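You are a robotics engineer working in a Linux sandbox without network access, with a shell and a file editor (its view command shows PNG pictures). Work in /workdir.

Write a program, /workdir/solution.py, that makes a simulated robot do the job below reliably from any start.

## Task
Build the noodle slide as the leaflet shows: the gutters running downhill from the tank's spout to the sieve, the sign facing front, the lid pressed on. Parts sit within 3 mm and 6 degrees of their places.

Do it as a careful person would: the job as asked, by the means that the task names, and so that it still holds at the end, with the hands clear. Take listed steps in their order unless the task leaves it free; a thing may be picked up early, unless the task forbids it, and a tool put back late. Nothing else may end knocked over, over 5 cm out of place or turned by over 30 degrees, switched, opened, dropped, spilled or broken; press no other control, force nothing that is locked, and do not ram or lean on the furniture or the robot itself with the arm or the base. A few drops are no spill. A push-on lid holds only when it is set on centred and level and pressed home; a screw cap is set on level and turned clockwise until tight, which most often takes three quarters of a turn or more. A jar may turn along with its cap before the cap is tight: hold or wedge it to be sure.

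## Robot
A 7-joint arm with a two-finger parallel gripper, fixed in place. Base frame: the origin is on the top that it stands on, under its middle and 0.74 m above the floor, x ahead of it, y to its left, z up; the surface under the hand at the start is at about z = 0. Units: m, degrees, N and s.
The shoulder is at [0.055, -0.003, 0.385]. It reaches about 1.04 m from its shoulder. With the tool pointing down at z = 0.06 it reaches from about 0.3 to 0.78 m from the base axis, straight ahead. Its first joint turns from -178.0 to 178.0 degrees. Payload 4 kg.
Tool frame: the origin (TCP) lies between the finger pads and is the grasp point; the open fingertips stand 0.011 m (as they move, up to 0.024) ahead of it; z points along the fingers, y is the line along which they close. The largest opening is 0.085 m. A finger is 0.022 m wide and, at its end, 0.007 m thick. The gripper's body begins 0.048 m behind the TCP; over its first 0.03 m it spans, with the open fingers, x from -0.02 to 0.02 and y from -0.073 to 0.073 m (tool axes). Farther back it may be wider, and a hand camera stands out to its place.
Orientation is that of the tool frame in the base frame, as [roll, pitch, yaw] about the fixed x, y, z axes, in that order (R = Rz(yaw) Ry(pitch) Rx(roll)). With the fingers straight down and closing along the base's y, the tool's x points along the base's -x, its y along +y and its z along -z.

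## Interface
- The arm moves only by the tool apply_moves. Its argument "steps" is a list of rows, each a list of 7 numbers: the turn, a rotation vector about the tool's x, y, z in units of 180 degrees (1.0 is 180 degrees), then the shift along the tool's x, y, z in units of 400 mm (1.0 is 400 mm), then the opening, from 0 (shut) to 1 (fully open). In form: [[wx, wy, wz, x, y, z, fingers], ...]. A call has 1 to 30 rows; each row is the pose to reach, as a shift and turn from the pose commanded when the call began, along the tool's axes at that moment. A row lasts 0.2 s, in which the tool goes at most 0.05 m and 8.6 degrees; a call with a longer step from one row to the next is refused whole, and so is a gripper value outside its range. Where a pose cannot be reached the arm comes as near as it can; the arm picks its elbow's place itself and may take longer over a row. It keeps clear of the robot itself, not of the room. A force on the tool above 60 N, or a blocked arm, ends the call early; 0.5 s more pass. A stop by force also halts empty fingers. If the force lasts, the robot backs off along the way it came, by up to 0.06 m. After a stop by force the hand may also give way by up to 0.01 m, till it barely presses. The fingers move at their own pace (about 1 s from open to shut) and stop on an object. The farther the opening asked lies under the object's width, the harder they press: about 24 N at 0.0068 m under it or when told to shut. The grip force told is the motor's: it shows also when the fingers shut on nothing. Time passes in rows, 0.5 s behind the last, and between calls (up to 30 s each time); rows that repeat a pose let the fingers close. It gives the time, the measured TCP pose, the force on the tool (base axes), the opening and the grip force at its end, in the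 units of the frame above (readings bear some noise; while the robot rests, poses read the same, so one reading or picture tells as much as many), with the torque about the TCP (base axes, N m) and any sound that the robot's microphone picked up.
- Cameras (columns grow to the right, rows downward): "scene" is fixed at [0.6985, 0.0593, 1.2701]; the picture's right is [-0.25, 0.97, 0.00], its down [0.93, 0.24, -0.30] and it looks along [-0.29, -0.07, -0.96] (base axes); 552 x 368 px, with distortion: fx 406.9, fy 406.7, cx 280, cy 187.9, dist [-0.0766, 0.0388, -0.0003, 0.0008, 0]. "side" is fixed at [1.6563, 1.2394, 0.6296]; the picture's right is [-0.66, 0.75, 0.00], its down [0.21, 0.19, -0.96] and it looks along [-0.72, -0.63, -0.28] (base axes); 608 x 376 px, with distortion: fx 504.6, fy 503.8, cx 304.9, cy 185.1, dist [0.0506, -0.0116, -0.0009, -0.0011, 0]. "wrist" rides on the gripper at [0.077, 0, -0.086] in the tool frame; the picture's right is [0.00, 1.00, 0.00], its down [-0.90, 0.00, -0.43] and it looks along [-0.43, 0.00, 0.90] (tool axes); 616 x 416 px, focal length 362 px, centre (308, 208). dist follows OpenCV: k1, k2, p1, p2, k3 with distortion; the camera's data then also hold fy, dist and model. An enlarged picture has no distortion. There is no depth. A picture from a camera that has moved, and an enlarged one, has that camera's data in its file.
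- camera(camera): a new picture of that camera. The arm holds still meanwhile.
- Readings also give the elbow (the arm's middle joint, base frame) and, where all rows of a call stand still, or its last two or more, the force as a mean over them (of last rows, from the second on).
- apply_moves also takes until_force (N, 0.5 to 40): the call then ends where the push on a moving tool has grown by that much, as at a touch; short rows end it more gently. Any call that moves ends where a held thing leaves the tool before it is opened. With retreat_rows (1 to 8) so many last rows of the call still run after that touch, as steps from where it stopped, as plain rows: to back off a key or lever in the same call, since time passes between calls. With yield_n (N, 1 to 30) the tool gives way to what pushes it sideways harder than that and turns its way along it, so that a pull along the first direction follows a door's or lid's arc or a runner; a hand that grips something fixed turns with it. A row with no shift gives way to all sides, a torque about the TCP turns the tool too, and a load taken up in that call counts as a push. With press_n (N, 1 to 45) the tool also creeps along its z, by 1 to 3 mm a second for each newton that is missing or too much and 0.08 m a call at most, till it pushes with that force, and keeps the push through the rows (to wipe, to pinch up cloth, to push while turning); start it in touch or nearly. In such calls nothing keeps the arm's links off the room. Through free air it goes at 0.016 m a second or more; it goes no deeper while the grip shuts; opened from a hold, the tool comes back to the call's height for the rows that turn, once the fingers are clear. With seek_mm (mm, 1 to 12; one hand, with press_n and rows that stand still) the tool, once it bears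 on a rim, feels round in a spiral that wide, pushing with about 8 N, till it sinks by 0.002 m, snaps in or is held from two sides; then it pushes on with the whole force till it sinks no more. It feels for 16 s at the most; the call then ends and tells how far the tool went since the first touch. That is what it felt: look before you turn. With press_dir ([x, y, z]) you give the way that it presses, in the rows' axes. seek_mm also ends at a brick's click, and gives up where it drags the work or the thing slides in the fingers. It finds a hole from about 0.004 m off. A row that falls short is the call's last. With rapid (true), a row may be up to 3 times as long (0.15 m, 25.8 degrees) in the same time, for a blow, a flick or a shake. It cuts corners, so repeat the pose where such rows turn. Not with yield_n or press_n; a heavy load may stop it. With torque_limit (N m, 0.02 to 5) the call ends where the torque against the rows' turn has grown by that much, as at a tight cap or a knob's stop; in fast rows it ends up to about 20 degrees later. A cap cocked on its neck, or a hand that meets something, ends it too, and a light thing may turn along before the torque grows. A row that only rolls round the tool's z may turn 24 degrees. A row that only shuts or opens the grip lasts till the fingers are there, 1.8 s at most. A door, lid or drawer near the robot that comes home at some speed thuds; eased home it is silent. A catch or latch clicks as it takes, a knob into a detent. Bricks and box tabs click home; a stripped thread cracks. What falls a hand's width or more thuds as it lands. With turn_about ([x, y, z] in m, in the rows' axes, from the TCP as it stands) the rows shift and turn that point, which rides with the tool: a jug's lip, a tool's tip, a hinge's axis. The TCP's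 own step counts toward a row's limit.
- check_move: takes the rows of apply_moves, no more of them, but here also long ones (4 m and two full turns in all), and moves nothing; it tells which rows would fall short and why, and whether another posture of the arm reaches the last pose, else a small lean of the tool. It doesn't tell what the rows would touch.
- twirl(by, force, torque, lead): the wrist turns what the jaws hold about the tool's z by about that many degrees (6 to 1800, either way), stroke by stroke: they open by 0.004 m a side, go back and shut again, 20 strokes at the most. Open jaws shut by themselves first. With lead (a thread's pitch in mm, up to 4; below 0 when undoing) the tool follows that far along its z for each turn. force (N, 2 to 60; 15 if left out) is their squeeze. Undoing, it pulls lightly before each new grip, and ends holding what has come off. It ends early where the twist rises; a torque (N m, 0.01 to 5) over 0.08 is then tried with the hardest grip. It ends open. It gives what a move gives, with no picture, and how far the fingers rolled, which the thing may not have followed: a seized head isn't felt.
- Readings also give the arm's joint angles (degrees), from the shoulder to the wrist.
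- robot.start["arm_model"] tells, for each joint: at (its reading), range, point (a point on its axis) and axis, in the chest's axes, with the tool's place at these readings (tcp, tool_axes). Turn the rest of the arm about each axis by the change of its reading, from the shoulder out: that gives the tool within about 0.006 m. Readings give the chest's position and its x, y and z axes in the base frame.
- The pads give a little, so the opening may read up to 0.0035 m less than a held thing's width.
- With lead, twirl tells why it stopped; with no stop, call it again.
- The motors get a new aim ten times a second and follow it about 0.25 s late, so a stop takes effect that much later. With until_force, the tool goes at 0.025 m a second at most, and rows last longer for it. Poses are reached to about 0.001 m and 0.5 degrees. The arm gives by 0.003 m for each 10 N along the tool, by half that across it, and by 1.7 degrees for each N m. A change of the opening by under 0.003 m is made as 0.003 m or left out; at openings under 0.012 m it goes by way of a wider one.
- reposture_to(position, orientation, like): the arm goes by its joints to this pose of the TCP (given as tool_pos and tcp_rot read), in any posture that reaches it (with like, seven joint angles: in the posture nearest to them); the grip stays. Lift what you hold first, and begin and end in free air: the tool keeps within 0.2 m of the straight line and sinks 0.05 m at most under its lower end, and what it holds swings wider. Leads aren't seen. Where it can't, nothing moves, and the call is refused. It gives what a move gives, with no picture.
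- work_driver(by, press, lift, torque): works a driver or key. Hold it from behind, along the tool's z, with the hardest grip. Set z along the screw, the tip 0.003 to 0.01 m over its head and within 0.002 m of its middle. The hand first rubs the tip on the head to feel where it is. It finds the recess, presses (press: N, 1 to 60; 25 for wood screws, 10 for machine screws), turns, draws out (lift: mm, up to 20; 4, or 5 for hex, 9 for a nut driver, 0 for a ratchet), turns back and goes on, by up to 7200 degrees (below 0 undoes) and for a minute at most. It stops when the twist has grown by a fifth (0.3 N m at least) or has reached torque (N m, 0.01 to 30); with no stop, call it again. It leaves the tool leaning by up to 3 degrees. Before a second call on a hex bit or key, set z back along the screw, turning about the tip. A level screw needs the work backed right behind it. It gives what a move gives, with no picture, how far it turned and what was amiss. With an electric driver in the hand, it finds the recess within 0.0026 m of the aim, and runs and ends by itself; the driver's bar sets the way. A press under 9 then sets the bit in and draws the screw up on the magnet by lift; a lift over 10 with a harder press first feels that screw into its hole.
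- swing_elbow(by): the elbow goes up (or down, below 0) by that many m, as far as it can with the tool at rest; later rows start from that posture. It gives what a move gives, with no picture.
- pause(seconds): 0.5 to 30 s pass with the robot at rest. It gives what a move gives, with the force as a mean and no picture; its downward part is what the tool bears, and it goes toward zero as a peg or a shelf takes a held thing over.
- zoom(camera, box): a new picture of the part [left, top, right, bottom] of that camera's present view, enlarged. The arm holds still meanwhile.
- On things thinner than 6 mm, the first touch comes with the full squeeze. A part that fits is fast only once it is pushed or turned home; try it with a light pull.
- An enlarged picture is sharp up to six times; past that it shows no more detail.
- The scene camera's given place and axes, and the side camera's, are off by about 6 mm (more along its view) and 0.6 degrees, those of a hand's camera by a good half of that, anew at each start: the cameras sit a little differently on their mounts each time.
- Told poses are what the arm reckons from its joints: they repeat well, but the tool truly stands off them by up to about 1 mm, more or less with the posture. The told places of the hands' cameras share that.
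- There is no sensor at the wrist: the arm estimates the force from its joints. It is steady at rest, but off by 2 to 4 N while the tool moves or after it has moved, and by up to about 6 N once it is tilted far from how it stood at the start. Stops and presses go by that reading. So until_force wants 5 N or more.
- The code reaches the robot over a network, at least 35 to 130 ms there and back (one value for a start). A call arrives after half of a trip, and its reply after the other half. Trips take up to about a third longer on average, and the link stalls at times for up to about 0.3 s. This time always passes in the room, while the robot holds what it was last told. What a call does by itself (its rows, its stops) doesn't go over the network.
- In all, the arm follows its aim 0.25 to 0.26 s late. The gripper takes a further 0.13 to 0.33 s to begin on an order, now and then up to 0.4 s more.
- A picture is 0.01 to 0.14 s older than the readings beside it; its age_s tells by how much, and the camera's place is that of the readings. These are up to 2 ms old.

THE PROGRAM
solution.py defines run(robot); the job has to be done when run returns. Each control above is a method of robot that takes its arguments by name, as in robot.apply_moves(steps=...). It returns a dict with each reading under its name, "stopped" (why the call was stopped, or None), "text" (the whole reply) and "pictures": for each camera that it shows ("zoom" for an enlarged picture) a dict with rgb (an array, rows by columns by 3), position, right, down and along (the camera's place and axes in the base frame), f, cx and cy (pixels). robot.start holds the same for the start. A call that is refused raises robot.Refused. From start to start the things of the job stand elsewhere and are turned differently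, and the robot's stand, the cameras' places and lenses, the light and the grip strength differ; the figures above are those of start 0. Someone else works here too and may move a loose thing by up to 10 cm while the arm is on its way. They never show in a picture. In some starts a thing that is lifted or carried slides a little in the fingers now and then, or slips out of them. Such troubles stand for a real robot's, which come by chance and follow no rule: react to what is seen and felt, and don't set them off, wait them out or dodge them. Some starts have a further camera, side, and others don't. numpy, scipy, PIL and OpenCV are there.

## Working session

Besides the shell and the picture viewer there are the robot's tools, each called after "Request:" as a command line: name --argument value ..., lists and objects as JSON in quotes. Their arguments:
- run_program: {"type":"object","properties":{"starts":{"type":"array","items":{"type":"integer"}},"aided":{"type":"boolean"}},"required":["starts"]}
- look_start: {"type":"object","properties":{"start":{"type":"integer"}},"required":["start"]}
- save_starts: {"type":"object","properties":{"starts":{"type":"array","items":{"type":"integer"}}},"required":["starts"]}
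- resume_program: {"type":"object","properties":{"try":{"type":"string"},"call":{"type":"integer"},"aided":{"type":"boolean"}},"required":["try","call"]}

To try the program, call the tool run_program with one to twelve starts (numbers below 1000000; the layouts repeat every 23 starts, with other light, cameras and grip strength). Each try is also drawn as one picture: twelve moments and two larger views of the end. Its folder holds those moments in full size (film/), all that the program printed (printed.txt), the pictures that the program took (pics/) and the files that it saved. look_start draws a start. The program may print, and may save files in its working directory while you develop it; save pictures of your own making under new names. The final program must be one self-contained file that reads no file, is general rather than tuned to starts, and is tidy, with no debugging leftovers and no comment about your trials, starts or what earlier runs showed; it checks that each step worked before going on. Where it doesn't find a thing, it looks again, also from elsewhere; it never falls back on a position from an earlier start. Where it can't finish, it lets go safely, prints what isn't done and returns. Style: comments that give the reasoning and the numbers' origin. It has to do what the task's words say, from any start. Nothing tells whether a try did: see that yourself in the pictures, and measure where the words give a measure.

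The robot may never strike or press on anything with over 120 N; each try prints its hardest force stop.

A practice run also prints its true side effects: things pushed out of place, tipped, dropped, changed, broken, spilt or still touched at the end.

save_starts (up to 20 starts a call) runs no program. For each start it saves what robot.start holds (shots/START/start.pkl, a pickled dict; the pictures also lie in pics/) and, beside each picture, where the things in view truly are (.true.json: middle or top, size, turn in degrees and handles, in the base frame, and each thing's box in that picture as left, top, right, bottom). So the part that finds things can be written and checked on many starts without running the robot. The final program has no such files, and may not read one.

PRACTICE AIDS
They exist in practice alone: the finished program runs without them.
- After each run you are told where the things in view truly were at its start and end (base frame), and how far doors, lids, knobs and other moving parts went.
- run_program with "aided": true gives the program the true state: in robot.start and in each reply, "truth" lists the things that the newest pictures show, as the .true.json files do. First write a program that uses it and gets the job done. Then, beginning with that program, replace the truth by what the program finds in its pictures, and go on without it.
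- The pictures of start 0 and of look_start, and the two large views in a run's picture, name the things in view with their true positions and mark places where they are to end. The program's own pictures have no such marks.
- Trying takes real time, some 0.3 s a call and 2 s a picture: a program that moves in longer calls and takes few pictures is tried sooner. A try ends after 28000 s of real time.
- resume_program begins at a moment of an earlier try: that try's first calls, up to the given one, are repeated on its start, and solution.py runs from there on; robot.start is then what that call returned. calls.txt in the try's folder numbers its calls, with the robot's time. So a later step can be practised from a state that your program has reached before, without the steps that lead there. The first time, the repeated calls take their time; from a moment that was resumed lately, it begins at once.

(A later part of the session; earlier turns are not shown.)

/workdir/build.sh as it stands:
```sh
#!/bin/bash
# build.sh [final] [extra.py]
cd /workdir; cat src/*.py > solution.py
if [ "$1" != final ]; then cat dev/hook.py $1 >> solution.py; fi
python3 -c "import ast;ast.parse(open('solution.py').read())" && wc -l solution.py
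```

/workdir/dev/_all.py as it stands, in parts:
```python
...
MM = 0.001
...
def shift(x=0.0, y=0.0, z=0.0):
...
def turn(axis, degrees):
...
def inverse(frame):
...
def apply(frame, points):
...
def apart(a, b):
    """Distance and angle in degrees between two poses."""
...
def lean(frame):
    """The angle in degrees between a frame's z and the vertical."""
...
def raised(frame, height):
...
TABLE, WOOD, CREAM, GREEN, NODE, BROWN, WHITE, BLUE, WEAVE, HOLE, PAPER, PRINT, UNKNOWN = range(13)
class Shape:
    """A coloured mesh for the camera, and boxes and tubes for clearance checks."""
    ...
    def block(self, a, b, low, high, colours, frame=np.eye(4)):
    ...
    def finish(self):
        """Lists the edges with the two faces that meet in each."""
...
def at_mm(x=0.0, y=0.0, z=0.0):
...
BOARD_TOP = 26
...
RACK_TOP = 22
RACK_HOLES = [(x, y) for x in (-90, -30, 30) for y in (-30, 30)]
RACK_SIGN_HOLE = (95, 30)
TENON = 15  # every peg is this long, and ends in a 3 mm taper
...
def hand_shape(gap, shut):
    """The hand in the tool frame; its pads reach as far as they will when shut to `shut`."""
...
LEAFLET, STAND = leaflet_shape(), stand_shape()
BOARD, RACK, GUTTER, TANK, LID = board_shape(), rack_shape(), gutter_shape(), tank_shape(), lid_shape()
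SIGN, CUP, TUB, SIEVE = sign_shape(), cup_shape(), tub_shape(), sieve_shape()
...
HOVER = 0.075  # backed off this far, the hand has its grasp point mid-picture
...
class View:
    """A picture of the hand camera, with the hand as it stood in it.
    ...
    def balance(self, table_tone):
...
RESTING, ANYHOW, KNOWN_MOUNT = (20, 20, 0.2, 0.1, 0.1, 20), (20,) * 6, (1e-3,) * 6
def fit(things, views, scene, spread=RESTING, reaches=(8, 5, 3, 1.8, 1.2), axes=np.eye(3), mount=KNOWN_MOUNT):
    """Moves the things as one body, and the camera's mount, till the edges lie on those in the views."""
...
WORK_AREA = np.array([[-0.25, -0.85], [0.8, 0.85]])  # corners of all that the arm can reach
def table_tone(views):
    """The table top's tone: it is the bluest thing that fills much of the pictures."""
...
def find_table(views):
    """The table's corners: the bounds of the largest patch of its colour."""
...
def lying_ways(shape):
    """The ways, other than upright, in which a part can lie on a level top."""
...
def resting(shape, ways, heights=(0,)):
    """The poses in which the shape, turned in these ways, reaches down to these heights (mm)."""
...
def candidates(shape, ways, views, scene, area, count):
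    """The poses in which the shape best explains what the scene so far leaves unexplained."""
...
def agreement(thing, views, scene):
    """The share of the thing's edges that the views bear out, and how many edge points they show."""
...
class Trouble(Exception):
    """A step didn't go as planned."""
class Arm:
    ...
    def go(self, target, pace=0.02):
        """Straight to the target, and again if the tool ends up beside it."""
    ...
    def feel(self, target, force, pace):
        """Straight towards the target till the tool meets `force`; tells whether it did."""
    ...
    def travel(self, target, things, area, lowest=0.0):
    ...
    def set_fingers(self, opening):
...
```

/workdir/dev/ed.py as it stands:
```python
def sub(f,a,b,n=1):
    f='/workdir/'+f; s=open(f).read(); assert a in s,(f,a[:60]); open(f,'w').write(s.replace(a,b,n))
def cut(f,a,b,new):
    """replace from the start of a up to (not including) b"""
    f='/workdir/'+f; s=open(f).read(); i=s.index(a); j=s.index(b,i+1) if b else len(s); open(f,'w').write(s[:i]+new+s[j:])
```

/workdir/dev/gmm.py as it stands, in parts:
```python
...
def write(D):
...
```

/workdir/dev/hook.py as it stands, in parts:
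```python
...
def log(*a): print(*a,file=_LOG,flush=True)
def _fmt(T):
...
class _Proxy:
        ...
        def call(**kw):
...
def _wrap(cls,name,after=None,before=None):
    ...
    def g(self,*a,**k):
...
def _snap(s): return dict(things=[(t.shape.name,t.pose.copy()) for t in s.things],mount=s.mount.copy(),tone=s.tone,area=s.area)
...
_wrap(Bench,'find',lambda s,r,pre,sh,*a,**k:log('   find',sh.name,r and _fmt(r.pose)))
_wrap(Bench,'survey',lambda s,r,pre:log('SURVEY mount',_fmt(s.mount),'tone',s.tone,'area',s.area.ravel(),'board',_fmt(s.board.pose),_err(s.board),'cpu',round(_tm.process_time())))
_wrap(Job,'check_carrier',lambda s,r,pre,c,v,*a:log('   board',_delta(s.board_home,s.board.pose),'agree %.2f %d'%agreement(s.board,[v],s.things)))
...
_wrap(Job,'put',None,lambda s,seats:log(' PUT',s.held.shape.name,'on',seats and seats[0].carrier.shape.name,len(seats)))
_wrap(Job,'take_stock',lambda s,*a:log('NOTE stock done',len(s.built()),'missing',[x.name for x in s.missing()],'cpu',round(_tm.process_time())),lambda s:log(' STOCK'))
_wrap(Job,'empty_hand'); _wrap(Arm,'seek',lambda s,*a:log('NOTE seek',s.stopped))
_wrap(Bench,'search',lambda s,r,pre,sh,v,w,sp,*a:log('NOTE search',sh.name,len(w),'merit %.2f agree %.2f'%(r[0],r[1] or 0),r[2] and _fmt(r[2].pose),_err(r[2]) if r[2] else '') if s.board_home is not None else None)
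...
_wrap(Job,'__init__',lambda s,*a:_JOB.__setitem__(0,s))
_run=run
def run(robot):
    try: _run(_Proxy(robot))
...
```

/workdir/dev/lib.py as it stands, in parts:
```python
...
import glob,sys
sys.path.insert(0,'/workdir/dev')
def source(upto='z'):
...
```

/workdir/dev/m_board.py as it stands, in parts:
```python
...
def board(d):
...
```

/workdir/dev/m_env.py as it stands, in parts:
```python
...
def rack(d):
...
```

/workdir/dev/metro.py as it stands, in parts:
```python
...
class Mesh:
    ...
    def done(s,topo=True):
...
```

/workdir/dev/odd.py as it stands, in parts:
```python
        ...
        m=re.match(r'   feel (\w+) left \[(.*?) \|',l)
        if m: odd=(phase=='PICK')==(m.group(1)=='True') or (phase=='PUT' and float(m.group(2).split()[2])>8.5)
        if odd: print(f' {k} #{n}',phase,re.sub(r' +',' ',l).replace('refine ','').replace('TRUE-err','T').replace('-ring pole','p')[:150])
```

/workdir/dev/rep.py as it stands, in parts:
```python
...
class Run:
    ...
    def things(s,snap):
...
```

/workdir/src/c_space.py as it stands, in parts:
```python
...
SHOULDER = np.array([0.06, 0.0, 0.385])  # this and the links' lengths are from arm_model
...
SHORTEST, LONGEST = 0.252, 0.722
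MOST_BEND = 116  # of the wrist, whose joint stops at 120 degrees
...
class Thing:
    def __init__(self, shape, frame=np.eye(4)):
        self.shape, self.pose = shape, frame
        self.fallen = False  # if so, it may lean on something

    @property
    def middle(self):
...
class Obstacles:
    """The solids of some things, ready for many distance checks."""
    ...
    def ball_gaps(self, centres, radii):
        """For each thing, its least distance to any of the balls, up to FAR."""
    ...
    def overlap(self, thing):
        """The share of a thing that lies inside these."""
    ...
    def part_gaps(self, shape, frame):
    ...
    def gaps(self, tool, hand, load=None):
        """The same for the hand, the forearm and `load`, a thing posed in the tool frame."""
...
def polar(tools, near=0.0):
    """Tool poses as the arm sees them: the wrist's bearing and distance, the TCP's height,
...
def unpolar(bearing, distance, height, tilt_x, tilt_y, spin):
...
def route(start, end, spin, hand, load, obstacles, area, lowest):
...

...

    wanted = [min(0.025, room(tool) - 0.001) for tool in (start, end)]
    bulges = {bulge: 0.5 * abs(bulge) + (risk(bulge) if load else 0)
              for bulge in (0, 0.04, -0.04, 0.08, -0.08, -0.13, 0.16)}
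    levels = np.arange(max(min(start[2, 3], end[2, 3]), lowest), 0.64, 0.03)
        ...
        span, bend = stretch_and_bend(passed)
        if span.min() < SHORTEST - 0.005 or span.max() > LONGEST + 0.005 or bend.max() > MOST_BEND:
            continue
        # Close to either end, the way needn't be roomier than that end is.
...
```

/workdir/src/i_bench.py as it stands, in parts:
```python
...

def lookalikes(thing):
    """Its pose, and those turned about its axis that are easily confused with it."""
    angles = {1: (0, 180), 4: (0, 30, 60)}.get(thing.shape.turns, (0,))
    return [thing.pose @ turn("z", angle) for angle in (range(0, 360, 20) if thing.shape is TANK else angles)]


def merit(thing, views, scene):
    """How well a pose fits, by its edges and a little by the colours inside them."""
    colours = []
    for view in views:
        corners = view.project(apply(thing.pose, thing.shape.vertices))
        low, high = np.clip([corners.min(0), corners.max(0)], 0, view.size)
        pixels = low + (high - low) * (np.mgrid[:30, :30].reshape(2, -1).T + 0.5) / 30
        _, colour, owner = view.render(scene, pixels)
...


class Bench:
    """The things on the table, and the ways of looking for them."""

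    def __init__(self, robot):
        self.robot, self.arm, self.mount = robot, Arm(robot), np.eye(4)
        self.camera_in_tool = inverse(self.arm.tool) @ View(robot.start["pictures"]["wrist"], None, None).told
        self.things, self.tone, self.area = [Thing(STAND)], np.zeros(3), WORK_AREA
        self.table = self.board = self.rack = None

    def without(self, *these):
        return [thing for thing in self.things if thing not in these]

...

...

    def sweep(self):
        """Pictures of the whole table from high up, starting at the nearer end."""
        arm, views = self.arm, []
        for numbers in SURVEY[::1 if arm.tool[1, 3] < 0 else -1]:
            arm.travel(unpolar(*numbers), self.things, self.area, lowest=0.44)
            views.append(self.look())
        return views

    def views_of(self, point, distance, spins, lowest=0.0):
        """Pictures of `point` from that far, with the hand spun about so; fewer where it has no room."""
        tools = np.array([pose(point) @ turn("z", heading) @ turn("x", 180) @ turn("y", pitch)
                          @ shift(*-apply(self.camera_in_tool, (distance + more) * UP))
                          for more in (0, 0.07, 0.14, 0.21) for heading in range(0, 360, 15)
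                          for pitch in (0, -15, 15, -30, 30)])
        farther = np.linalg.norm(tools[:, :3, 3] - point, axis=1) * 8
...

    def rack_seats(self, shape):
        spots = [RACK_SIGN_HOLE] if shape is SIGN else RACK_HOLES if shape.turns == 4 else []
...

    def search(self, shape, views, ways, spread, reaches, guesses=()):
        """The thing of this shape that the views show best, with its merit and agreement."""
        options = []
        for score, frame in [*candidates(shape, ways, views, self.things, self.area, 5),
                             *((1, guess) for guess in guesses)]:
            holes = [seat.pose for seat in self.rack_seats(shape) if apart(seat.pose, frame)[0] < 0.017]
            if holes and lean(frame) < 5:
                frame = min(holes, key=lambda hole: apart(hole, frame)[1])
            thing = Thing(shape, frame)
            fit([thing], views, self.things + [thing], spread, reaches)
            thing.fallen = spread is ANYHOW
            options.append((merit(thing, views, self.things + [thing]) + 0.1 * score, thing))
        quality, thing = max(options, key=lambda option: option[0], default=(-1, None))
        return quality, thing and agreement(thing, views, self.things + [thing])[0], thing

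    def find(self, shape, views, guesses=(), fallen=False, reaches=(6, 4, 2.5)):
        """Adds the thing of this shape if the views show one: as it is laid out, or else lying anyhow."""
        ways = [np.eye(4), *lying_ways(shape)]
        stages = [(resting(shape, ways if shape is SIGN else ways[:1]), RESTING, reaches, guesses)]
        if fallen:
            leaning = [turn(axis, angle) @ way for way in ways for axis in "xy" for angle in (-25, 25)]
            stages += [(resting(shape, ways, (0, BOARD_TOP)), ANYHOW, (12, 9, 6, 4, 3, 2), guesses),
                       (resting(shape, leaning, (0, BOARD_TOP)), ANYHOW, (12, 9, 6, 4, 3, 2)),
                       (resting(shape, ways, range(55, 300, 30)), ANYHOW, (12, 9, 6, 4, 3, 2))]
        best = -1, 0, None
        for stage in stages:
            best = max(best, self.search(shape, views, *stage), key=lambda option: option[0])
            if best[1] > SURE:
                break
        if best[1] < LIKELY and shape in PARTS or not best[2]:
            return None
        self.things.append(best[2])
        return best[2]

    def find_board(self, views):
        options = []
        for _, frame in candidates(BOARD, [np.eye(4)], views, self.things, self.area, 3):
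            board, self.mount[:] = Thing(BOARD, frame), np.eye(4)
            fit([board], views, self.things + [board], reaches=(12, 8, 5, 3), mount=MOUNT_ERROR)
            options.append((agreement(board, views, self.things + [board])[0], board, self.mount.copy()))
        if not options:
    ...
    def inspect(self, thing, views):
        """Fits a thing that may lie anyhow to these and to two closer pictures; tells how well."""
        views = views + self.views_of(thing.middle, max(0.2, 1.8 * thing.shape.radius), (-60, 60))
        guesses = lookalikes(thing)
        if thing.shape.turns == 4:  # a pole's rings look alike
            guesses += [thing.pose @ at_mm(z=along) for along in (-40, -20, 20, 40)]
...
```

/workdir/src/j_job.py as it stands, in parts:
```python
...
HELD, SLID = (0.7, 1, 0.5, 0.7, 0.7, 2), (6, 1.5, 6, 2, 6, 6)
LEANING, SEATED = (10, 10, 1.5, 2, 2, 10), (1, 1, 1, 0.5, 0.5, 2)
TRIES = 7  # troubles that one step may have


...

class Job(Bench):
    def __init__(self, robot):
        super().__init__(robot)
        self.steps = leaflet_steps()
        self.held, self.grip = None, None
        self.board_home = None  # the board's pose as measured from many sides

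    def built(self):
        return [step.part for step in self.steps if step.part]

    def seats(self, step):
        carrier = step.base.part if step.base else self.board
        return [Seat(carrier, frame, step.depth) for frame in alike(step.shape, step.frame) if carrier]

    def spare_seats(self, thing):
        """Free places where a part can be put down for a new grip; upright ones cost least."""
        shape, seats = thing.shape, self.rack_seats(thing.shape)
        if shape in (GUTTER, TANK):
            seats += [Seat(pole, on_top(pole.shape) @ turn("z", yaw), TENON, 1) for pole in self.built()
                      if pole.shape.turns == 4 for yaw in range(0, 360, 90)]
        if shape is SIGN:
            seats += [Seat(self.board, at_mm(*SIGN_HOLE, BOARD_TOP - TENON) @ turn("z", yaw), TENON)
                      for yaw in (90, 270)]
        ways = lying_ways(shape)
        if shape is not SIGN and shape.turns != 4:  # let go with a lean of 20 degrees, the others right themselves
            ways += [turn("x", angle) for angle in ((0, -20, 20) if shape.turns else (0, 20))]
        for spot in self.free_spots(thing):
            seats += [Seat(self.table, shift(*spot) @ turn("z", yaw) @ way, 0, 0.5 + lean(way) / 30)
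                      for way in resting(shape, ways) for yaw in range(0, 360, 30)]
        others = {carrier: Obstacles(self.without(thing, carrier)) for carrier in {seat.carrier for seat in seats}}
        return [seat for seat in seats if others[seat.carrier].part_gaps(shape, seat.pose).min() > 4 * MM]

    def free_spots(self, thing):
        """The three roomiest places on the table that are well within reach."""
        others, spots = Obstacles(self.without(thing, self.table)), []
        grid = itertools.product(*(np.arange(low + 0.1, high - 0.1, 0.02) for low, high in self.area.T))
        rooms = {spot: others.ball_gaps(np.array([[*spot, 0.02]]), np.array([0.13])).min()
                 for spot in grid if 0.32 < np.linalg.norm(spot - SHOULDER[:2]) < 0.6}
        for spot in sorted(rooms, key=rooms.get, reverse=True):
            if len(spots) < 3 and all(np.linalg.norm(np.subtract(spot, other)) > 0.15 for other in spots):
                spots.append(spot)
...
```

```bash
cd /workdir && cat > /tmp/e2.py <<'EOF'
import sys; sys.path.insert(0,'/workdir/dev')
from ed import *
sub('src/c_space.py','''        if span.min() < SHORTEST - 0.005 or span.max() > LONGEST + 0.005 or bend.max() > MOST_BEND:
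''','''        if (span.min() < min(SHORTEST, *spans) - 0.005 or span.max() > max(LONGEST, *spans) + 0.005
                or bend.max() > max(MOST_BEND, *bends + 1)):
''')
sub('src/c_space.py','''    wanted = [min(0.025, room(tool) - 0.001) for tool in (start, end)]
''','''    wanted = [min(0.025, room(tool) - 0.001) for tool in (start, end)]
    spans, bends = stretch_and_bend(np.array([start, end]))
''')
cut('src/i_bench.py','def lookalikes','def merit','''def lookalikes(thing):
    """Its pose, and those turned about its axis or slid along it that are easily confused with it."""
    shape = thing.shape
    angles = range(0, 360, 20) if shape is TANK else {1: (0, 180), 4: (0, 30, 60)}.get(shape.turns, [0])
    slides = []
    if shape is GUTTER:
        slides = [at_mm(x=along) for along in range(-66, 67, 12)]
    elif shape.turns > 1 and lean(thing.pose) > 45:
        slides = [at_mm(z=along) for along in (-40, -26, -13, 13, 26, 40)]
    return [thing.pose @ change for change in [turn("z", angle) for angle in angles] + slides]


''')
cut('src/i_bench.py','class Bench','    def without','''class Bench:
    """The things on the table, and the ways of looking for them."""

    def __init__(self, robot):
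        self.robot, self.arm, self.mount = robot, Arm(robot), np.eye(4)
        self.camera_in_tool = inverse(self.arm.tool) @ View(robot.start["pictures"]["wrist"], None, None).told
        self.things, self.tone, self.area, self.sweeps = [Thing(STAND)], np.zeros(3), WORK_AREA, 0
        self.table = self.leaflet = self.board = self.rack = None
        self.board_home = None  # the board's pose as measured from many sides

''')
cut('src/i_bench.py','    def sweep','    def views_of','''    def sweep(self):
        """Pictures of the whole table from high up, from the nearer end on, and each time from elsewhere."""
        arm, views = self.arm, []
        aside = np.array([8, 0, 0, 0, 0, 25]) * (0, 1, -1, 0.5, -0.5)[self.sweeps % 5]
        self.sweeps += 1
        for numbers in SURVEY[::1 if arm.tool[1, 3] < 0 else -1]:
            tool = unpolar(*numbers + aside)
            if Obstacles(self.things).gaps(tool, arm.hand).min() < 0.025:
                tool = unpolar(*numbers)
            arm.travel(tool, self.things, self.area, lowest=0.44)
            views.append(self.look())
        return views

''')
cut('src/i_bench.py','    def rack_seats',None,'''    def search(self, shape, views, ways, spread, reaches, guesses=()):
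        """The thing of this shape that the views show best, with its merit and agreement."""
        spots = [RACK_SIGN_HOLE] if shape is SIGN else RACK_HOLES if shape.turns == 4 else []
        holes = [self.rack.pose @ at_mm(*spot, RACK_TOP - TENON) for spot in spots if self.rack]
        options, known = [], Obstacles(self.things)
        for score, frame in [*candidates(shape, ways, views, self.things, self.area, 5),
                             *((1, guess) for guess in guesses)]:
            for hole in holes:
                if apart(hole, frame)[0] < 0.017 and lean(frame) < 5:
                    frame = nearest_alike(shape, hole, frame)
            thing = Thing(shape, frame)
            fit([thing], views, self.things + [thing], spread, reaches)
            thing.fallen = spread is ANYHOW
            if shape not in PARTS or known.overlap(thing) < 0.3:  # else its edges are another thing's
                options.append((merit(thing, views, self.things + [thing]) + 0.1 * score, thing))
        quality, thing = max(options, key=lambda option: option[0], default=(-1, None))
        return quality, agreement(thing, views, self.things + [thing])[0] if thing else 0, thing

    def find(self, shape, views, guesses=(), anyhow=False, reaches=(6, 4, 2.5)):
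        """Adds the thing of this shape if the views show one: as it is laid out, or else lying anyhow."""
        ways = [np.eye(4), *lying_ways(shape)]
        stages = [(resting(shape, ways if shape is SIGN else ways[:1]), RESTING, reaches, guesses)]
        if anyhow:
            leaning = [turn(axis, angle) @ way for way in ways for axis in "xy" for angle in (-25, 25)]
            stages += [(resting(shape, ways, (0, BOARD_TOP)), ANYHOW, (12, 9, 6, 4, 3, 2), guesses),
                       (resting(shape, leaning, (0, BOARD_TOP)), ANYHOW, (12, 9, 6, 4, 3, 2)),
                       (resting(shape, ways, range(55, 300, 30)), ANYHOW, (12, 9, 6, 4, 3, 2))]
        best = -1, 0, None
        for stage in stages:
            best = max(best, self.search(shape, views, *stage), key=lambda option: option[0])
            if best[1] > SURE:
                break
        if best[1] < LIKELY and shape in PARTS or not best[2]:
            return None
        self.things.append(best[2])
        return best[2]

    def find_room(self, views):
        self.tone = table_tone(views)
        self.area = find_table([view.balance(self.tone) for view in views])
        (back, right), (front, left) = self.area / MM
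        top = at_mm((front + back) / 2, (left + right) / 2)
        self.table = Thing(Shape("table").block((front - back) / 2, (left - right) / 2, -30, 0, TABLE, top).finish())
        wall = Thing(Shape("wall").block(100, 2000, -700, 2000, UNKNOWN).finish(), at_mm(back - 115))
        self.things += [self.table, wall]  # the table stands against the wall

    def find_board(self, views):
        options, mount = [], self.mount.copy()
        for _, frame in candidates(BOARD, [np.eye(4)], views, self.things, self.area, 3):
            board, self.mount[:] = Thing(BOARD, frame), mount
            fit([board], views, self.things + [board], reaches=(12, 8, 5, 3), mount=MOUNT_ERROR)
            options.append((agreement(board, views, self.things + [board])[0], board, self.mount.copy()))
        share, board, self.mount[:] = max(options, key=lambda option: option[0], default=(0, None, mount))
        if share < LIKELY:
            self.mount[:] = mount
            raise Trouble("the board isn't to be seen")
        self.board, self.board_home = board, None
        self.things.append(board)

    def measure_board(self, views):
        """Close pictures with the hand turned three ways tell the camera mount's shift from its tilt."""
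        views = views + self.views_of(self.board.middle, 0.2, (0, -100, 100))
        fit([self.board], views, self.things, reaches=(6, 4, 2.5, 1.5, 1, 1), mount=MOUNT_ERROR)
        self.board_home = self.board.pose
        for thing in self.parts() + [self.rack] * bool(self.rack):
            fit([thing], views, self.things, ANYHOW if thing.fallen else RESTING, (4, 2.5, 1.5))

    def inspect(self, thing, views):
        """Fits a thing that may lie anyhow to these and to two closer pictures; tells how well."""
        views = views + self.views_of(thing.middle, max(0.2, 1.8 * thing.shape.radius), (-60, 60))
        return self.refine(thing, views, ANYHOW if thing.fallen else RESTING, lookalikes(thing))

    def survey(self, views, guesses):
        """Finds whatever isn't known; `guesses` are things as they may well be."""
        first = not self.table
        if first:
            self.find_room(views)
        if self.board not in self.things:
            self.find_board(views)
        self.leaflet = self.leaflet or self.find(LEAFLET, views, reaches=(15, 10, 6, 3))
        self.rack = self.rack or self.find(RACK, views)
        found = [self.find(shape, views, [guess.pose for guess in guesses if guess.shape is shape], not first)
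                 for shape in self.missing()]
        if self.board_home is None:
            if self.rack:  # which way round it stands shows once its poles are known
                self.refine(self.rack, views, RESTING, lookalikes(self.rack))
            self.measure_board(views)
        for thing in found:
            if thing and not first and self.inspect(thing, views) < LIKELY:
                self.things.remove(thing)
''')
cut('src/j_job.py','class Job',None,'''class Job(Bench):
    def __init__(self, robot):
        super().__init__(robot)
        self.steps = leaflet_steps()
        self.held, self.grip = None, None
        self.shunned = []  # tool poses at which taking or putting down went wrong

    def built(self):
        return [step.part for step in self.steps if step.part]

    def seat(self, step):
        carrier = step.base.part if step.base else self.board
        return carrier and Seat(carrier, step.frame, step.depth)

    # ---- choosing

    def free_spots(self, thing):
        """The four roomiest places on the table that are well within reach."""
        others, spots = Obstacles(self.without(thing, self.table)), []
        grid = itertools.product(*(np.arange(low + 0.1, high - 0.1, 0.02) for low, high in self.area.T))
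        rooms = {spot: others.ball_gaps(np.array([[*spot, 0.02]]), np.array([0.13])).min()
                 for spot in grid if 0.32 < np.linalg.norm(spot - SHOULDER[:2]) < 0.6}
        for spot in sorted(rooms, key=rooms.get, reverse=True):
            if len(spots) < 4 and all(np.linalg.norm(np.subtract(spot, other)) > 0.13 for other in spots):
                spots.append(spot)
        return spots

    def spare_seats(self, thing):
        """Free places where a part can be put down for a new grip; upright ones cost least."""
        shape, holes = thing.shape, []
        if shape is SIGN:  # its peg turns freely in a pole's hole, and its collar covers that
            holes = [(RACK_SIGN_HOLE, 0), (RACK_SIGN_HOLE, 90), *itertools.product(RACK_HOLES, range(0, 180, 30))]
        elif shape.turns == 4:
            holes = [(hole, 0) for hole in RACK_HOLES]
        seats = [Seat(self.rack, at_mm(*hole, RACK_TOP - TENON) @ turn("z", yaw), TENON, 3)
                 for hole, yaw in holes if self.rack]
        if shape in (GUTTER, TANK):
            seats += [Seat(pole, on_top(pole.shape) @ turn("z", yaw), TENON, 4)
                      for pole in self.built() if pole.shape.turns == 4 for yaw in range(0, 360, 90)]
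        # Let go with a lean well short of their tipping angle, the squat parts right themselves.
        leans = {GUTTER: (-20, 20), CUP: [25], LID: (20, 40), SIEVE: (20, 40), TUB: (20, 40), TANK: []}
        sides = resting(shape, [way for way in lying_ways(shape) if lean(way) < 120])
        for spot, yaw in itertools.product(self.free_spots(thing), range(0, 360, 30)):
            place = shift(*spot) @ turn("z", yaw)
            seats += [Seat(self.table, place @ shift(*-apply(way, shape.centre)[:2]) @ way, cost=5) for way in sides]
            if shape in leans:
                seats.append(upright := Seat(self.table, place, cost=3))
                seats += [Seat(self.table, place @ way, cost=4, rest=upright)
                          for way in resting(shape, [turn("x", angle) for angle in leans[shape]])]
        others = {carrier: Obstacles(self.without(thing, carrier)) for carrier in {seat.carrier for seat in seats}}
        return [seat for seat in seats if all(others[seat.carrier].part_gaps(shape, each.pose).min() > 4 * MM
                                              for each in {seat, seat.rest})]

    def choose(self, step, goal):
        """A part, its grip and the seat to take it to: the goal or, failing that, a stop on the way."""
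        loose = [thing for thing in self.parts(step.shape) if thing not in self.built()]
        if not loose:
            raise Trouble("it isn't to be found")
        # One that has fallen comes first: it may be in the way, and the slide grows over it.
        for fallen, detour in itertools.product((True, False), (False, True)):
            options = [(*way, thing) for thing in loose if thing.fallen == fallen and (way := plan(
                step.shape, grips(step.shape, not (fallen or detour)), thing.pose, [goal],
                self.spare_seats(thing) if detour else [], Obstacles(self.without(thing)), self.shunned))]
            if options:
                cost, grip, seat, _, thing = min(options, key=lambda option: option[0])
                if detour or cost < AWKWARD:
                    return thing, grip, seat
        raise Trouble("there is no way to take hold of it")

    # ---- taking

    def look_again(self, thing, guesses):
        """Fits a loose part to a new picture; tells how far it was off, or forgets it if it isn't there."""
        before = thing.pose
        quality = self.refine(thing, [self.look()], LEANING if thing.fallen else RESTING, guesses)
        if quality < (LIKELY if thing.close_up else SURE):
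            self.things.remove(thing)
            raise Trouble("it isn't where it was")
        thing.pose = nearest_alike(thing.shape, thing.pose, before)
        return apart(before, thing.pose)

    def pick(self, thing, grip):
        """Takes the part; tells whether that worked, or whether its grip has to be chosen anew."""
        arm, self.grip = self.arm, grip
        arm.set_fingers(grip.opening)
        arm.travel(thing.pose @ grip.pose @ shift(z=-HOVER), self.things, self.area)
        distance, angle = self.look_again(thing, lookalikes(thing))
        if distance > 6 * MM or angle > 12:
            return False
        tool = thing.pose @ grip.pose
        arm.go(tool @ shift(z=-HOVER))
        if arm.feel(tool, 8, 0.005):
            raise Trouble("the hand touched something on its way in")
        if self.look_again(thing, [thing.pose])[0] > 4 * MM:
            self.back_off()
            return False
        arm.set_fingers(0)
        if not max(grip.width - 5, 1) < arm.gap < grip.width + 4:
            raise Trouble("the fingers didn't close on it")
        # The pads draw the part in to their middle.
        load = inverse(arm.tool) @ thing.pose
        self.held, arm.load = thing, Thing(thing.shape, shift(y=-(load @ grip.pose)[1, 3]) @ load)
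        arm.go(raised(arm.aim, 0.03), 0.008)
        self.check_load()
        if apart(thing.pose @ grip.pose, arm.tool)[0] > 9 * MM:  # it has slid too far to be carried
            self.set_down()
            return False
        return True

    def check_load(self):
        """Measures how the part sits in the fingers; returns the picture."""
        view, arm, thing = self.look(), self.arm, self.held
        thing.pose = before = arm.tool @ arm.load.pose
        quality = self.refine(thing, [view], HELD, axes=arm.tool[:3, :3])
        # It may have slid up or down, or swung about the line between the pads.
        for enough, drops, pitches in ((0.8, (-6, 0, 5, 10, 16), (0, -6, 6)),
                                       (0.6, range(-14, 45, 7), (0, -15, 15, -30, 30))):
            if quality < enough:
                guesses = [raised(arm.tool @ turn("y", pitch) @ arm.load.pose, -drop * MM)
                           for drop in drops for pitch in pitches]
                quality = self.refine(thing, [view], HELD, guesses, SLID, arm.tool[:3, :3])
        if quality < LIKELY:
            raise Trouble("it isn't in the fingers as it was")
        thing.pose = nearest_alike(thing.shape, thing.pose, before)
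        arm.load.pose = inverse(arm.tool) @ thing.pose
        return view

    # ---- putting

    def move_board(self, frame, riders):
        for part in riders:
            part.pose = frame @ inverse(self.board.pose) @ part.pose
        self.board.pose = frame

    def check_carrier(self, carrier, view):
        """Fits what carries a seat to the picture that shows the load, so that the camera's errors cancel."""
        if carrier is self.rack:
            self.refine(carrier, [view], SEATED)
        elif carrier is not self.table:
            self.move_board(self.board_home, self.built())
            poles = [part for part in self.built() if part.shape.turns == 4]
            fit([self.board, *poles], [view], self.things, (2, 2, 0.5, 0.1, 0.1, 0.5), (4, 2.5, 1.5, 1))
            share, count = agreement(self.board, [view], self.things)
            fitted, self.board.pose = self.board.pose, self.board_home
            self.move_board(fitted, [part for part in self.built() if part not in poles])
            if share < 0.2 and count > 100:
                raise Trouble("the board has moved")
            if carrier.shape is TANK:  # it may sway a little on its tall pole
                carrier.pose = next(self.seat(step).pose for step in self.steps if step.part is carrier)
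                self.refine(carrier, [view], SWAYING)

    def grip_to_let_go(self):
        width = self.grip.width
        return Grip(inverse(self.arm.load.pose), width, min(round(width) + 8, self.grip.opening))

    def back_off(self):
        self.arm.go(self.arm.aim @ shift(z=-HOVER), 0.012)

    def release(self):
        arm, opening = self.arm, self.grip_to_let_go().opening
        arm.load = self.held = None
        arm.set_fingers(opening)
        self.back_off()

    def set_down(self):
        """Lowers the load onto whatever is below it, and lets go."""
        self.arm.feel(raised(self.arm.aim, -self.arm.tool[2, 3]), 8, 0.004)
        self.held.pose = self.arm.tool @ self.arm.load.pose
        self.release()

    def put(self, seats):
        """Puts the load into the best of these seats for the way it sits in the hand."""
        arm, thing = self.arm, self.held
        way = plan(thing.shape, [self.grip_to_let_go()], None, seats, [], Obstacles(self.without(thing)), self.shunned)
        if not way:
            raise Trouble("the hand can't put it there as it holds it")
        seat, variant = way[2:]
        above, tool = (seat.depth + 6) * MM, seat.pose @ variant @ inverse(arm.load.pose)
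        self.shunned[-1:] = [tool]
        # It stops short by more than the part is likely to have slid on the way.
        arm.travel(raised(tool, above + 0.022), self.without(thing), self.area)
        # A square peg that doesn't go in may be turned a little against its hole.
        for yaw, seek in ((0, False), (0, True), (5, False), (-5, False), (10, False), (-10, True)):
            for _ in range(4):
                self.check_carrier(seat.carrier, self.check_load())
                place = seat.pose @ turn("z", yaw) @ variant
                tool = place @ inverse(arm.load.pose)
                if np.isinf(reach(tool[None])[0] + crowding(tool, self.grip_to_let_go(), Obstacles(self.without(thing)))):
                    raise Trouble("the hand can't put it there as it holds it")
                distance, angle = apart(raised(place, above), thing.pose)
                arm.go(raised(tool, above))
                if distance < 2 * MM and angle < 1:
                    break
            if self.push_home(seat, place, seek):
                break
            arm.go(raised(place, above + 0.005) @ inverse(arm.load.pose), 0.008)
        else:
            raise Trouble("it doesn't go in")
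        self.release()
        thing.pose, thing.fallen, thing.close_up = seat.rest.pose, lean(seat.rest.pose) > 10, False
        if seat.carrier is not self.table:
            view = self.look()
            self.check_carrier(seat.carrier, view)
            thing.pose = seat.pose
            if self.refine(thing, [view], SEATED) < LIKELY or not is_at(thing, seat.pose):
                raise Trouble("it isn't in its place")
            thing.pose = seat.pose

    def push_home(self, seat, place, seek):
        """Lowers the load till it bears on something; tells whether it got as far as `place`."""
        def short():
            return (arm.tool @ arm.load.pose - place)[2, 3] / MM

        arm, pegged = self.arm, seat.depth == TENON
        tool = place @ inverse(arm.load.pose)
        force = 14 if pegged else 8  # a peg's taper needs a push to draw it in
        arm.feel(raised(tool, -0.012), force, 0.002)
        if not seat.depth:
            return True
        if self.held.shape is LID:
            arm.feel(raised(tool, -0.025), 35, 0.002)  # push fits take up to 30 N
        elif seek and short() > 2.5:
            arm.seek(force)
        if short() < -2.5:  # it has slid up between the pads, so the hand's height tells nothing
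            self.check_load()
        return short() < (4 if pegged else 2.5)

    # ---- the whole job

    def do(self, step):
        for _ in range(8):
            goal = self.seat(step)
            thing, grip, seat = self.choose(step, goal)
            self.shunned.append(thing.pose @ grip.pose)  # it stays in the list if trouble comes
            taken = self.pick(thing, grip)
            if taken:
                self.put([seat])
            self.shunned.pop()
            if taken and seat is goal:
                step.part = thing
                return
        raise Trouble("it doesn't stay in the fingers or where it is")

    def empty_hand(self):
        """Puts down what the hand may still hold, at a free place if it can, and backs off."""
        arm = self.arm
        arm.call("pause", seconds=3)  # what is falling comes to rest
        if self.held and arm.gap >= 1:
            self.shunned.append(arm.tool)
            with contextlib.suppress(Trouble):
                self.put(self.spare_seats(self.held))
                self.shunned.pop()
        if self.held and arm.gap >= 1:
            self.set_down()
        elif self.held:
            self.things.remove(self.held)
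            arm.load = self.held = None
        elif self.grip and arm.tool[2, 3] < 0.4:
            arm.set_fingers(self.grip.opening)
            self.back_off()

    def take_stock(self):
        """Looks over the whole table, finds what is new or has moved, and notes which steps are done."""
        views, shares = self.sweep(), {}
        if self.board_home is not None:
            self.move_board(self.board_home, self.built())
        for thing in self.parts() + self.parts(BOARD):
            share, count = agreement(thing, views, self.things)
            shares[thing] = share if count > 30 else SURE
        for step in reversed(self.steps):  # what carries a part in its place is in its own place too
            if step.base and shares.get(step.part, 0) >= SURE:
                shares[step.base.part] = SURE
        gone = [thing for thing, share in shares.items() if share < LIKELY]
        self.things = self.without(*gone)
        self.survey(views, gone + [Thing(step.shape, seat.pose) for step in self.steps if (seat := self.seat(step))])
        for thing in self.built():
            if LIKELY <= shares.get(thing, 0) < SURE:
                thing.fallen = True
                self.inspect(thing, views)
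        for step in self.steps:
            seat = self.seat(step)
            step.part = next((thing for thing in self.parts(step.shape) if seat and is_at(thing, seat.pose)), None)
            if step.part:
                step.part.pose, step.part.fallen = seat.pose, False

    def build(self):
        """Works through the steps; after any trouble, and at the end, it takes stock."""
        checked = False
        while True:
            step = next((step for step in self.steps if not step.part), None)
            troubles = (step or self.steps[-1]).troubles
            if checked and not step or len(troubles) >= TRIES:
                return
            try:
                if checked:
                    self.do(step)
                    checked = step is not self.steps[-1]
                else:
                    self.empty_hand()
                    self.take_stock()
                    checked = self.sweeps > 1 or not self.missing()
            except Trouble as trouble:
                troubles.append(str(trouble))
                checked = False


def is_at(thing, frame):
    """Whether a part sits in this place, within the job's 3 mm and a little within its 6 degrees."""
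    step = inverse(frame) @ nearest_alike(thing.shape, thing.pose, frame)
    centre = thing.shape.centre
    return np.linalg.norm(apply(step, centre) - centre) < 3 * MM and apart(step, np.eye(4))[1] < 5


def run(robot):
    job = Job(robot)
    job.build()
    undone = [step for step in job.steps if not step.part]
    if undone:
        with contextlib.suppress(Trouble):
            job.empty_hand()
    for step in undone:
        print(f"Not done: the {step.shape.name} {step.where}.", *step.troubles[-1:])
''')
sub('src/j_job.py','''LEANING, SEATED = (10, 10, 1.5, 2, 2, 10), (1, 1, 1, 0.5, 0.5, 2)
TRIES = 7  # troubles that one step may have
''','''LEANING, SEATED, SWAYING = (10, 10, 1.5, 2, 2, 10), (1, 1, 1, 0.5, 0.5, 2), (2, 2, 0.3, 0.3, 0.3, 2)
AWKWARD = 9  # from this cost of a direct move on, a new grip on the way may be better
TRIES = 8  # troubles that one step may have
''')
sub('src/c_space.py','''        self.fallen = False  # if so, it may lean on something
''','''        self.fallen = False  # if so, it may lean on something
        self.close_up = False  # whether close pictures from two sides have shown it here
''')
sub('src/i_bench.py','''(-60, 60))
        return''','''(-60, 60))
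        thing.close_up = True
        return''')
# harness
s=open('/workdir/dev/hook.py').read()
s=s.replace("_wrap(Bench,'survey',lambda s,r,pre:log(","_wrap(Bench,'measure_board',lambda s,r,pre,v:log(")
s=s.replace("lambda s:log(' STOCK'))","lambda s:log(' STOCK'))\n_wrap(Job,'set_down',lambda s,*a:log('NOTE set down')); _wrap(Job,'choose',lambda s,r,pre,st,g:log('NOTE detour',r[2].carrier.shape.name,_fmt(r[2].pose)) if r[2] is not g else None)")
s=s.replace("_run=run\n","""def _keep(s,r,pre):
    _pk.dump(dict(_snap(s),fallen=[t.fallen for t in s.things],parts=[s.things.index(x.part) if x.part else None for x in s.steps],tool=s.arm.tool,truth=_TRUTH[0]),open(f'stock{_N[0]}.pkl','wb'))
_wrap(Job,'take_stock',_keep)
_wrap(Job,'empty_hand',None,lambda s:_pk.dump(dict(_snap(s),held=s.held and s.things.index(s.held),parts=[s.things.index(x.part) if x.part else None for x in s.steps],sweeps=s.sweeps),open(f'before{_N[0]}.pkl','wb')))
_run=run
""")
open('/workdir/dev/hook.py','w').write(s)
s=open('/workdir/dev/odd.py').read()
s=s.replace("float(m.group(2).split()[2])>8.5)","not 9<float(m.group(2).split()[2])<15)")
open('/workdir/dev/odd.py','w').write(s)
EOF
python3 /tmp/e2.py && ./build.sh && cat > dev/t_choose.py <<'EOF'
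from rep import *
def job_at(name,k):
    r=Run(name); j=Job.__new__(Job); j.steps=leaflet_steps(); j.things=r.things(r.S[9]['before']); j.area=r.final['area']; j.table=j.things[0]; j.shunned=[]
    j.board=[t for t in j.things if t.shape is BOARD][0]; j.rack=[t for t in j.things if t.shape is RACK][0]; j.board_home=j.board.pose
    for s in j.steps[:k]:
        s.part=[t for t in j.parts(s.shape) if t not in j.built()][0]; s.part.pose=j.seat(s).pose
    return j
def solve(j,step,verbose=True):
    out=[]; t0=time.time()
    for _ in range(4):
        goal=j.seat(step)
        try: th,g,seat=j.choose(step,goal)
        except Trouble as e: out.append('NONE'); break
        a=th.pose@g.pose; c,_,seat,var=plan(th.shape,[g],None,[seat],[],Obstacles(j.without(th)),[]); b=seat.pose@var@g.pose
        r1=route(unpolar(0,.38,.45,0,0,0),a@shift(z=-HOVER),0,g.hand,None,Obstacles(j.things),j.area,0)
        r2=route(raised(a,.03),raised(b,.043),polar(a)[5],hand_shape(round(g.width),round(g.width)),Thing(th.shape,inverse(g.pose)),Obstacles(j.without(th)),j.area,0)
        th.pose=seat.rest.pose; th.fallen=lean(th.pose)>30
        r3=route(b@shift(z=-HOVER),unpolar(0,.38,.45,0,0,0),polar(b)[5],g.hand,None,Obstacles(j.things),j.area,0.44)
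        out.append(f'{seat.carrier.shape.name[:6]}/{lean(seat.pose):.0f} w{g.width:.0f} {180-lean(a):.0f}>{180-lean(b):.0f} c{c:.1f}'+''.join('' if r else f' NOROUTE{i+1}' for i,r in enumerate((r1,r2,r3))))
        if seat is goal: break
    else: out.append('LOOP')
    return ' -> '.join(out)+f' ({time.time()-t0:.0f}s)'
if __name__=='__main__':
    if sys.argv[1]=='sign':
        for n in sys.argv[2:]:
            j=job_at(n,16); print(n,solve(j,j.steps[16]),'| lid',solve(j,j.steps[17]),flush=True)
    else:
        rng=np.random.default_rng(int(sys.argv[1]))
        for k in map(int,sys.argv[2].split(',')):
            n=rng.choice(sys.argv[3:]); j=job_at(n,k); s=j.steps[k]; th=[t for t in j.parts(s.shape) if t not in j.built()][0]
            j.things=[t for t in j.things if t is th or t.shape is not s.shape or t in j.built()]
            ways=lying_ways(s.shape); w=ways[rng.integers(len(ways))]@turn('z',rng.uniform(0,90) if s.shape.turns==4 else 0)
            while True:
                p=shift(rng.uniform(.15,.55),rng.uniform(-.5,.5)); h=26 if (np.abs(apply(inverse(j.board.pose),p[:3,3])[:2])<[.2,.11]).all() else 0
                w0=resting(s.shape,[w],(h+.3,))[0]; th.pose=p@turn('z',rng.uniform(0,360))@shift(*-apply(w0,s.shape.centre)[:2])@w0
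                if Obstacles(j.without(th,j.table)).part_gaps(s.shape,raised(th.pose,.0015)).min()>0: break
            th.fallen=True; print(n[-1:],k,s.shape.name,f'lean {lean(w):.0f} at',np.round(th.middle,2),solve(j,s),flush=True)
EOF
cd dev; export OMP_NUM_THREADS=1 OPENBLAS_NUM_THREADS=1; R="015_start0 015_start2 015_start3 015_start4 016_start1"; (timeout 500 python3 t_choose.py sign $R 016_start0 > /tmp/a.txt 2>&1 &  timeout 500 python3 t_choose.py 1 0,1,3,4,7,9,10,11,12,14,15,17 $R > /tmp/b.txt 2>&1; wait); cat /tmp/a.txt /tmp/b.txt
```

```text
1827 solution.py
015_start0 rack/0 w40 2>90 c7.1 -> board/0 w40 15>15 c0.5 (2s) | lid tank/0 w18 0>0 c0.7 (1s)
015_start2 table/92 w40 2>2 c6.2 -> board/0 w40 32>60 c1.7 (6s) | lid tank/0 w18 0>0 c0.7 (1s)
015_start3 rack/0 w40 18>75 c7.3 -> board/0 w11 0>0 c1.1 (2s) | lid tank/0 w18 0>0 c0.7 (0s)
015_start4 rack/0 w11 0>90 c6.1 -> board/0 w40 15>15 c0.6 (1s) | lid tank/0 w18 0>0 c0.7 (1s)
016_start1 board/0 w40 15>15 c0.5 (0s) | lid tank/0 w18 0>0 c0.6 (1s)
016_start0 rack/0 w40 2>90 c7.1 -> board/0 w40 15>15 c0.5 (1s) | lid tank/0 w18 0>0 c0.7 (1s)
3 0 cup lean 180 at [ 0.53 -0.36  0.02] table/90 w49 45>45 c7.2 -> board/0 w49 45>45 c1.2 (5s)
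2 1 cup lean 90 at [ 0.45 -0.22  0.02] board/0 w49 45>45 c1.3 (1s)
0 3 sieve lean 180 at [0.53 0.22 0.02] NONE (0s)
1 4 1-ring pole lean 90 at [0.4  0.42 0.02] board/0 w29 45>45 c1.8 (1s)
4 7 4-ring pole lean 90 at [0.44 0.34 0.02] board/0 w29 15>75 c2.1 (2s)
3 9 6-ring pole lean 90 at [0.41 0.31 0.02] board/0 w29 45>45 c1.4 (2s)
Traceback (most recent call last):
  File "/workdir/dev/t_choose.py", line 37, in <module>
    th.fallen=True; print(n[-1:],k,s.shape.name,f'lean {lean(w):.0f} at',np.round(th.middle,2),solve(j,s),flush=True)
                                                                                               ~~~~~^^^^^
  File "/workdir/dev/t_choose.py", line 14, in solve
    a=th.pose@g.pose; c,_,seat,var=plan(th.shape,[g],None,[seat],[],Obstacles(j.without(th)),[]); b=seat.pose@var@g.pose
                                   ~~~~^^^^^^^^^^^^^^^^^^^^^^^^^^^^^^^^^^^^^^^^^^^^^^^^^^^^^^^^^
  File "/workdir/dev/_all.py", line 695, in plan
    rests, arrived = [seats.index(seat.rest) for seat in seats], [seat in goals for seat in seats]
                      ~~~~~~~~~~~^^^^^^^^^^^
ValueError: <_all.Seat object at 0x7fc254cfe970> is not in list
```

```bash
cd /workdir && cat > /tmp/e3.py <<'EOF'
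import sys; sys.path.insert(0,'/workdir/dev')
from ed import *
sub('src/d_grips.py','''    rests, arrived = [seats.index(seat.rest) for seat in seats], [seat in goals for seat in seats]
''','''    arrived = [seat in goals for seat in seats]
    rests = [seats.index(seat if seat in goals else seat.rest) for seat in seats]
''')
EOF
python3 /tmp/e3.py; cd dev; export OMP_NUM_THREADS=1 OPENBLAS_NUM_THREADS=1; R="015_start0 015_start2 015_start3 015_start4 016_start1"; (timeout 550 python3 t_choose.py 2 10,11,12,13,14,10,11,12,13,14,15,15,15,17,17,17 $R > /tmp/a.txt 2>&1 &  timeout 550 python3 t_choose.py 3 0,1,4,4,5,6,7,8,9,16,16,16,16,16,16 $R > /tmp/b.txt 2>&1; wait); cat /tmp/a.txt /tmp/b.txt
```

```text
1 10 gutter lean 83 at [ 0.17 -0.23  0.02] 4-ring/0 w34 7>90 c7.6 -> 1-ring/0 w44 0>0 c0.3 (6s)
2 11 gutter lean 83 at [0.42 0.35 0.02] 3-ring/0 w34 8>75 c6.4 -> 2-ring/0 w44 0>0 c0.2 (1s)
3 12 gutter lean 83 at [0.33 0.39 0.02] table/20 w34 8>55 c8.1 -> 3-ring/0 w44 0>0 c0.1 (2s)
0 13 gutter lean 175 at [0.51 0.34 0.02] table/83 w34 45>52 c7.6 -> table/20 w34 8>55 c7.1 -> 4-ring/0 w44 8>8 c0.5 (7s)
4 14 gutter lean 175 at [0.39 0.27 0.02] table/83 w34 30>67 c6.8 -> table/20 w34 8>55 c7.1 -> 5-ring/0 w44 0>0 c0.1 (4s)
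2 10 gutter lean 83 at [0.35 0.46 0.02] 3-ring/0 w34 8>75 c6.4 -> 1-ring/0 w44 0>0 c0.3 (1s)
0 11 gutter lean 175 at [ 0.37 -0.46  0.02] table/83 w34 30>67 c6.8 -> table/20 w34 8>55 c7.1 -> 2-ring/0 w44 0>0 c0.3 (13s)
3 12 gutter lean 175 at [ 0.46 -0.49  0.02] table/83 w34 45>52 c7.0 -> table/20 w34 8>55 c8.1 -> 3-ring/0 w44 0>0 c0.1 (13s)
3 13 gutter lean 83 at [ 0.48 -0.39  0.02] table/20 w34 8>55 c7.8 -> 4-ring/0 w44 0>0 c0.3 (2s)
3 14 gutter lean 175 at [ 0.15 -0.35  0.02] table/83 w34 45>52 c7.0 -> table/20 w34 8>55 c7.8 -> 5-ring/0 w44 0>0 c0.3 (8s)
4 15 tank lean 90 at [0.23 0.06 0.06] NONE (37s)
4 15 tank lean 90 at [0.51 0.37 0.04] 6-ring/0 w56 33>60 c2.6 (1s)
2 15 tank lean 90 at [0.54 0.11 0.04] 6-ring/0 w56 33>60 c2.8 (2s)
0 17 lid lean 143 at [0.47 0.32 0.02] tank/0 w58 53>90 c3.6 (3s)
3 17 lid lean 180 at [0.31 0.47 0.01] NONE (0s)
0 17 lid lean 180 at [ 0.27 -0.39  0.01] NONE (0s)
1 0 cup lean 90 at [ 0.19 -0.07  0.02] board/0 w49 33>60 c2.9 (3s)
2 1 cup lean 90 at [ 0.36 -0.07  0.05] board/0 w49 47>45 c2.8 (1s)
0 4 1-ring pole lean 90 at [ 0.27 -0.5   0.02] NONE (3s)
4 4 1-ring pole lean 90 at [0.28 0.39 0.02] board/0 w29 30>60 c2.5 (1s)
2 5 2-ring pole lean 90 at [0.23 0.13 0.04] board/0 w29 45>45 c2.7 (2s)
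3 6 3-ring pole lean 90 at [0.32 0.26 0.01] board/0 w29 46>45 c2.0 (2s)
2 7 4-ring pole lean 90 at [0.45 0.25 0.02] board/0 w29 30>60 c1.7 (2s)
0 8 5-ring pole lean 90 at [0.54 0.12 0.01] board/0 w29 8>90 c2.9 (1s)
3 9 6-ring pole lean 90 at [0.35 0.35 0.02] board/0 w29 16>75 c2.7 (1s)
1 16 sign lean 90 at [ 0.35 -0.37  0.02] board/0 w11 15>75 c3.0 NOROUTE3 (5s)
4 16 sign lean 90 at [ 0.31 -0.15  0.05] NONE (1s)
3 16 sign lean 92 at [0.49 0.24 0.01] rack/0 w40 17>75 c5.5 -> board/0 w11 0>0 c1.1 (3s)
3 16 sign lean 90 at [ 0.19 -0.33  0.02] board/0 w11 15>75 c3.1 NOROUTE2 NOROUTE3 (8s)
1 16 sign lean 90 at [ 0.52 -0.26  0.02] board/0 w11 15>75 c3.0 NOROUTE3 (1s)
3 16 sign lean 92 at [ 0.52 -0.37  0.01] rack/0 w40 17>75 c5.5 -> board/0 w11 0>0 c1.1 (3s)
```

```bash
cd /workdir && ./build.sh
```

```text
1828 solution.py
```

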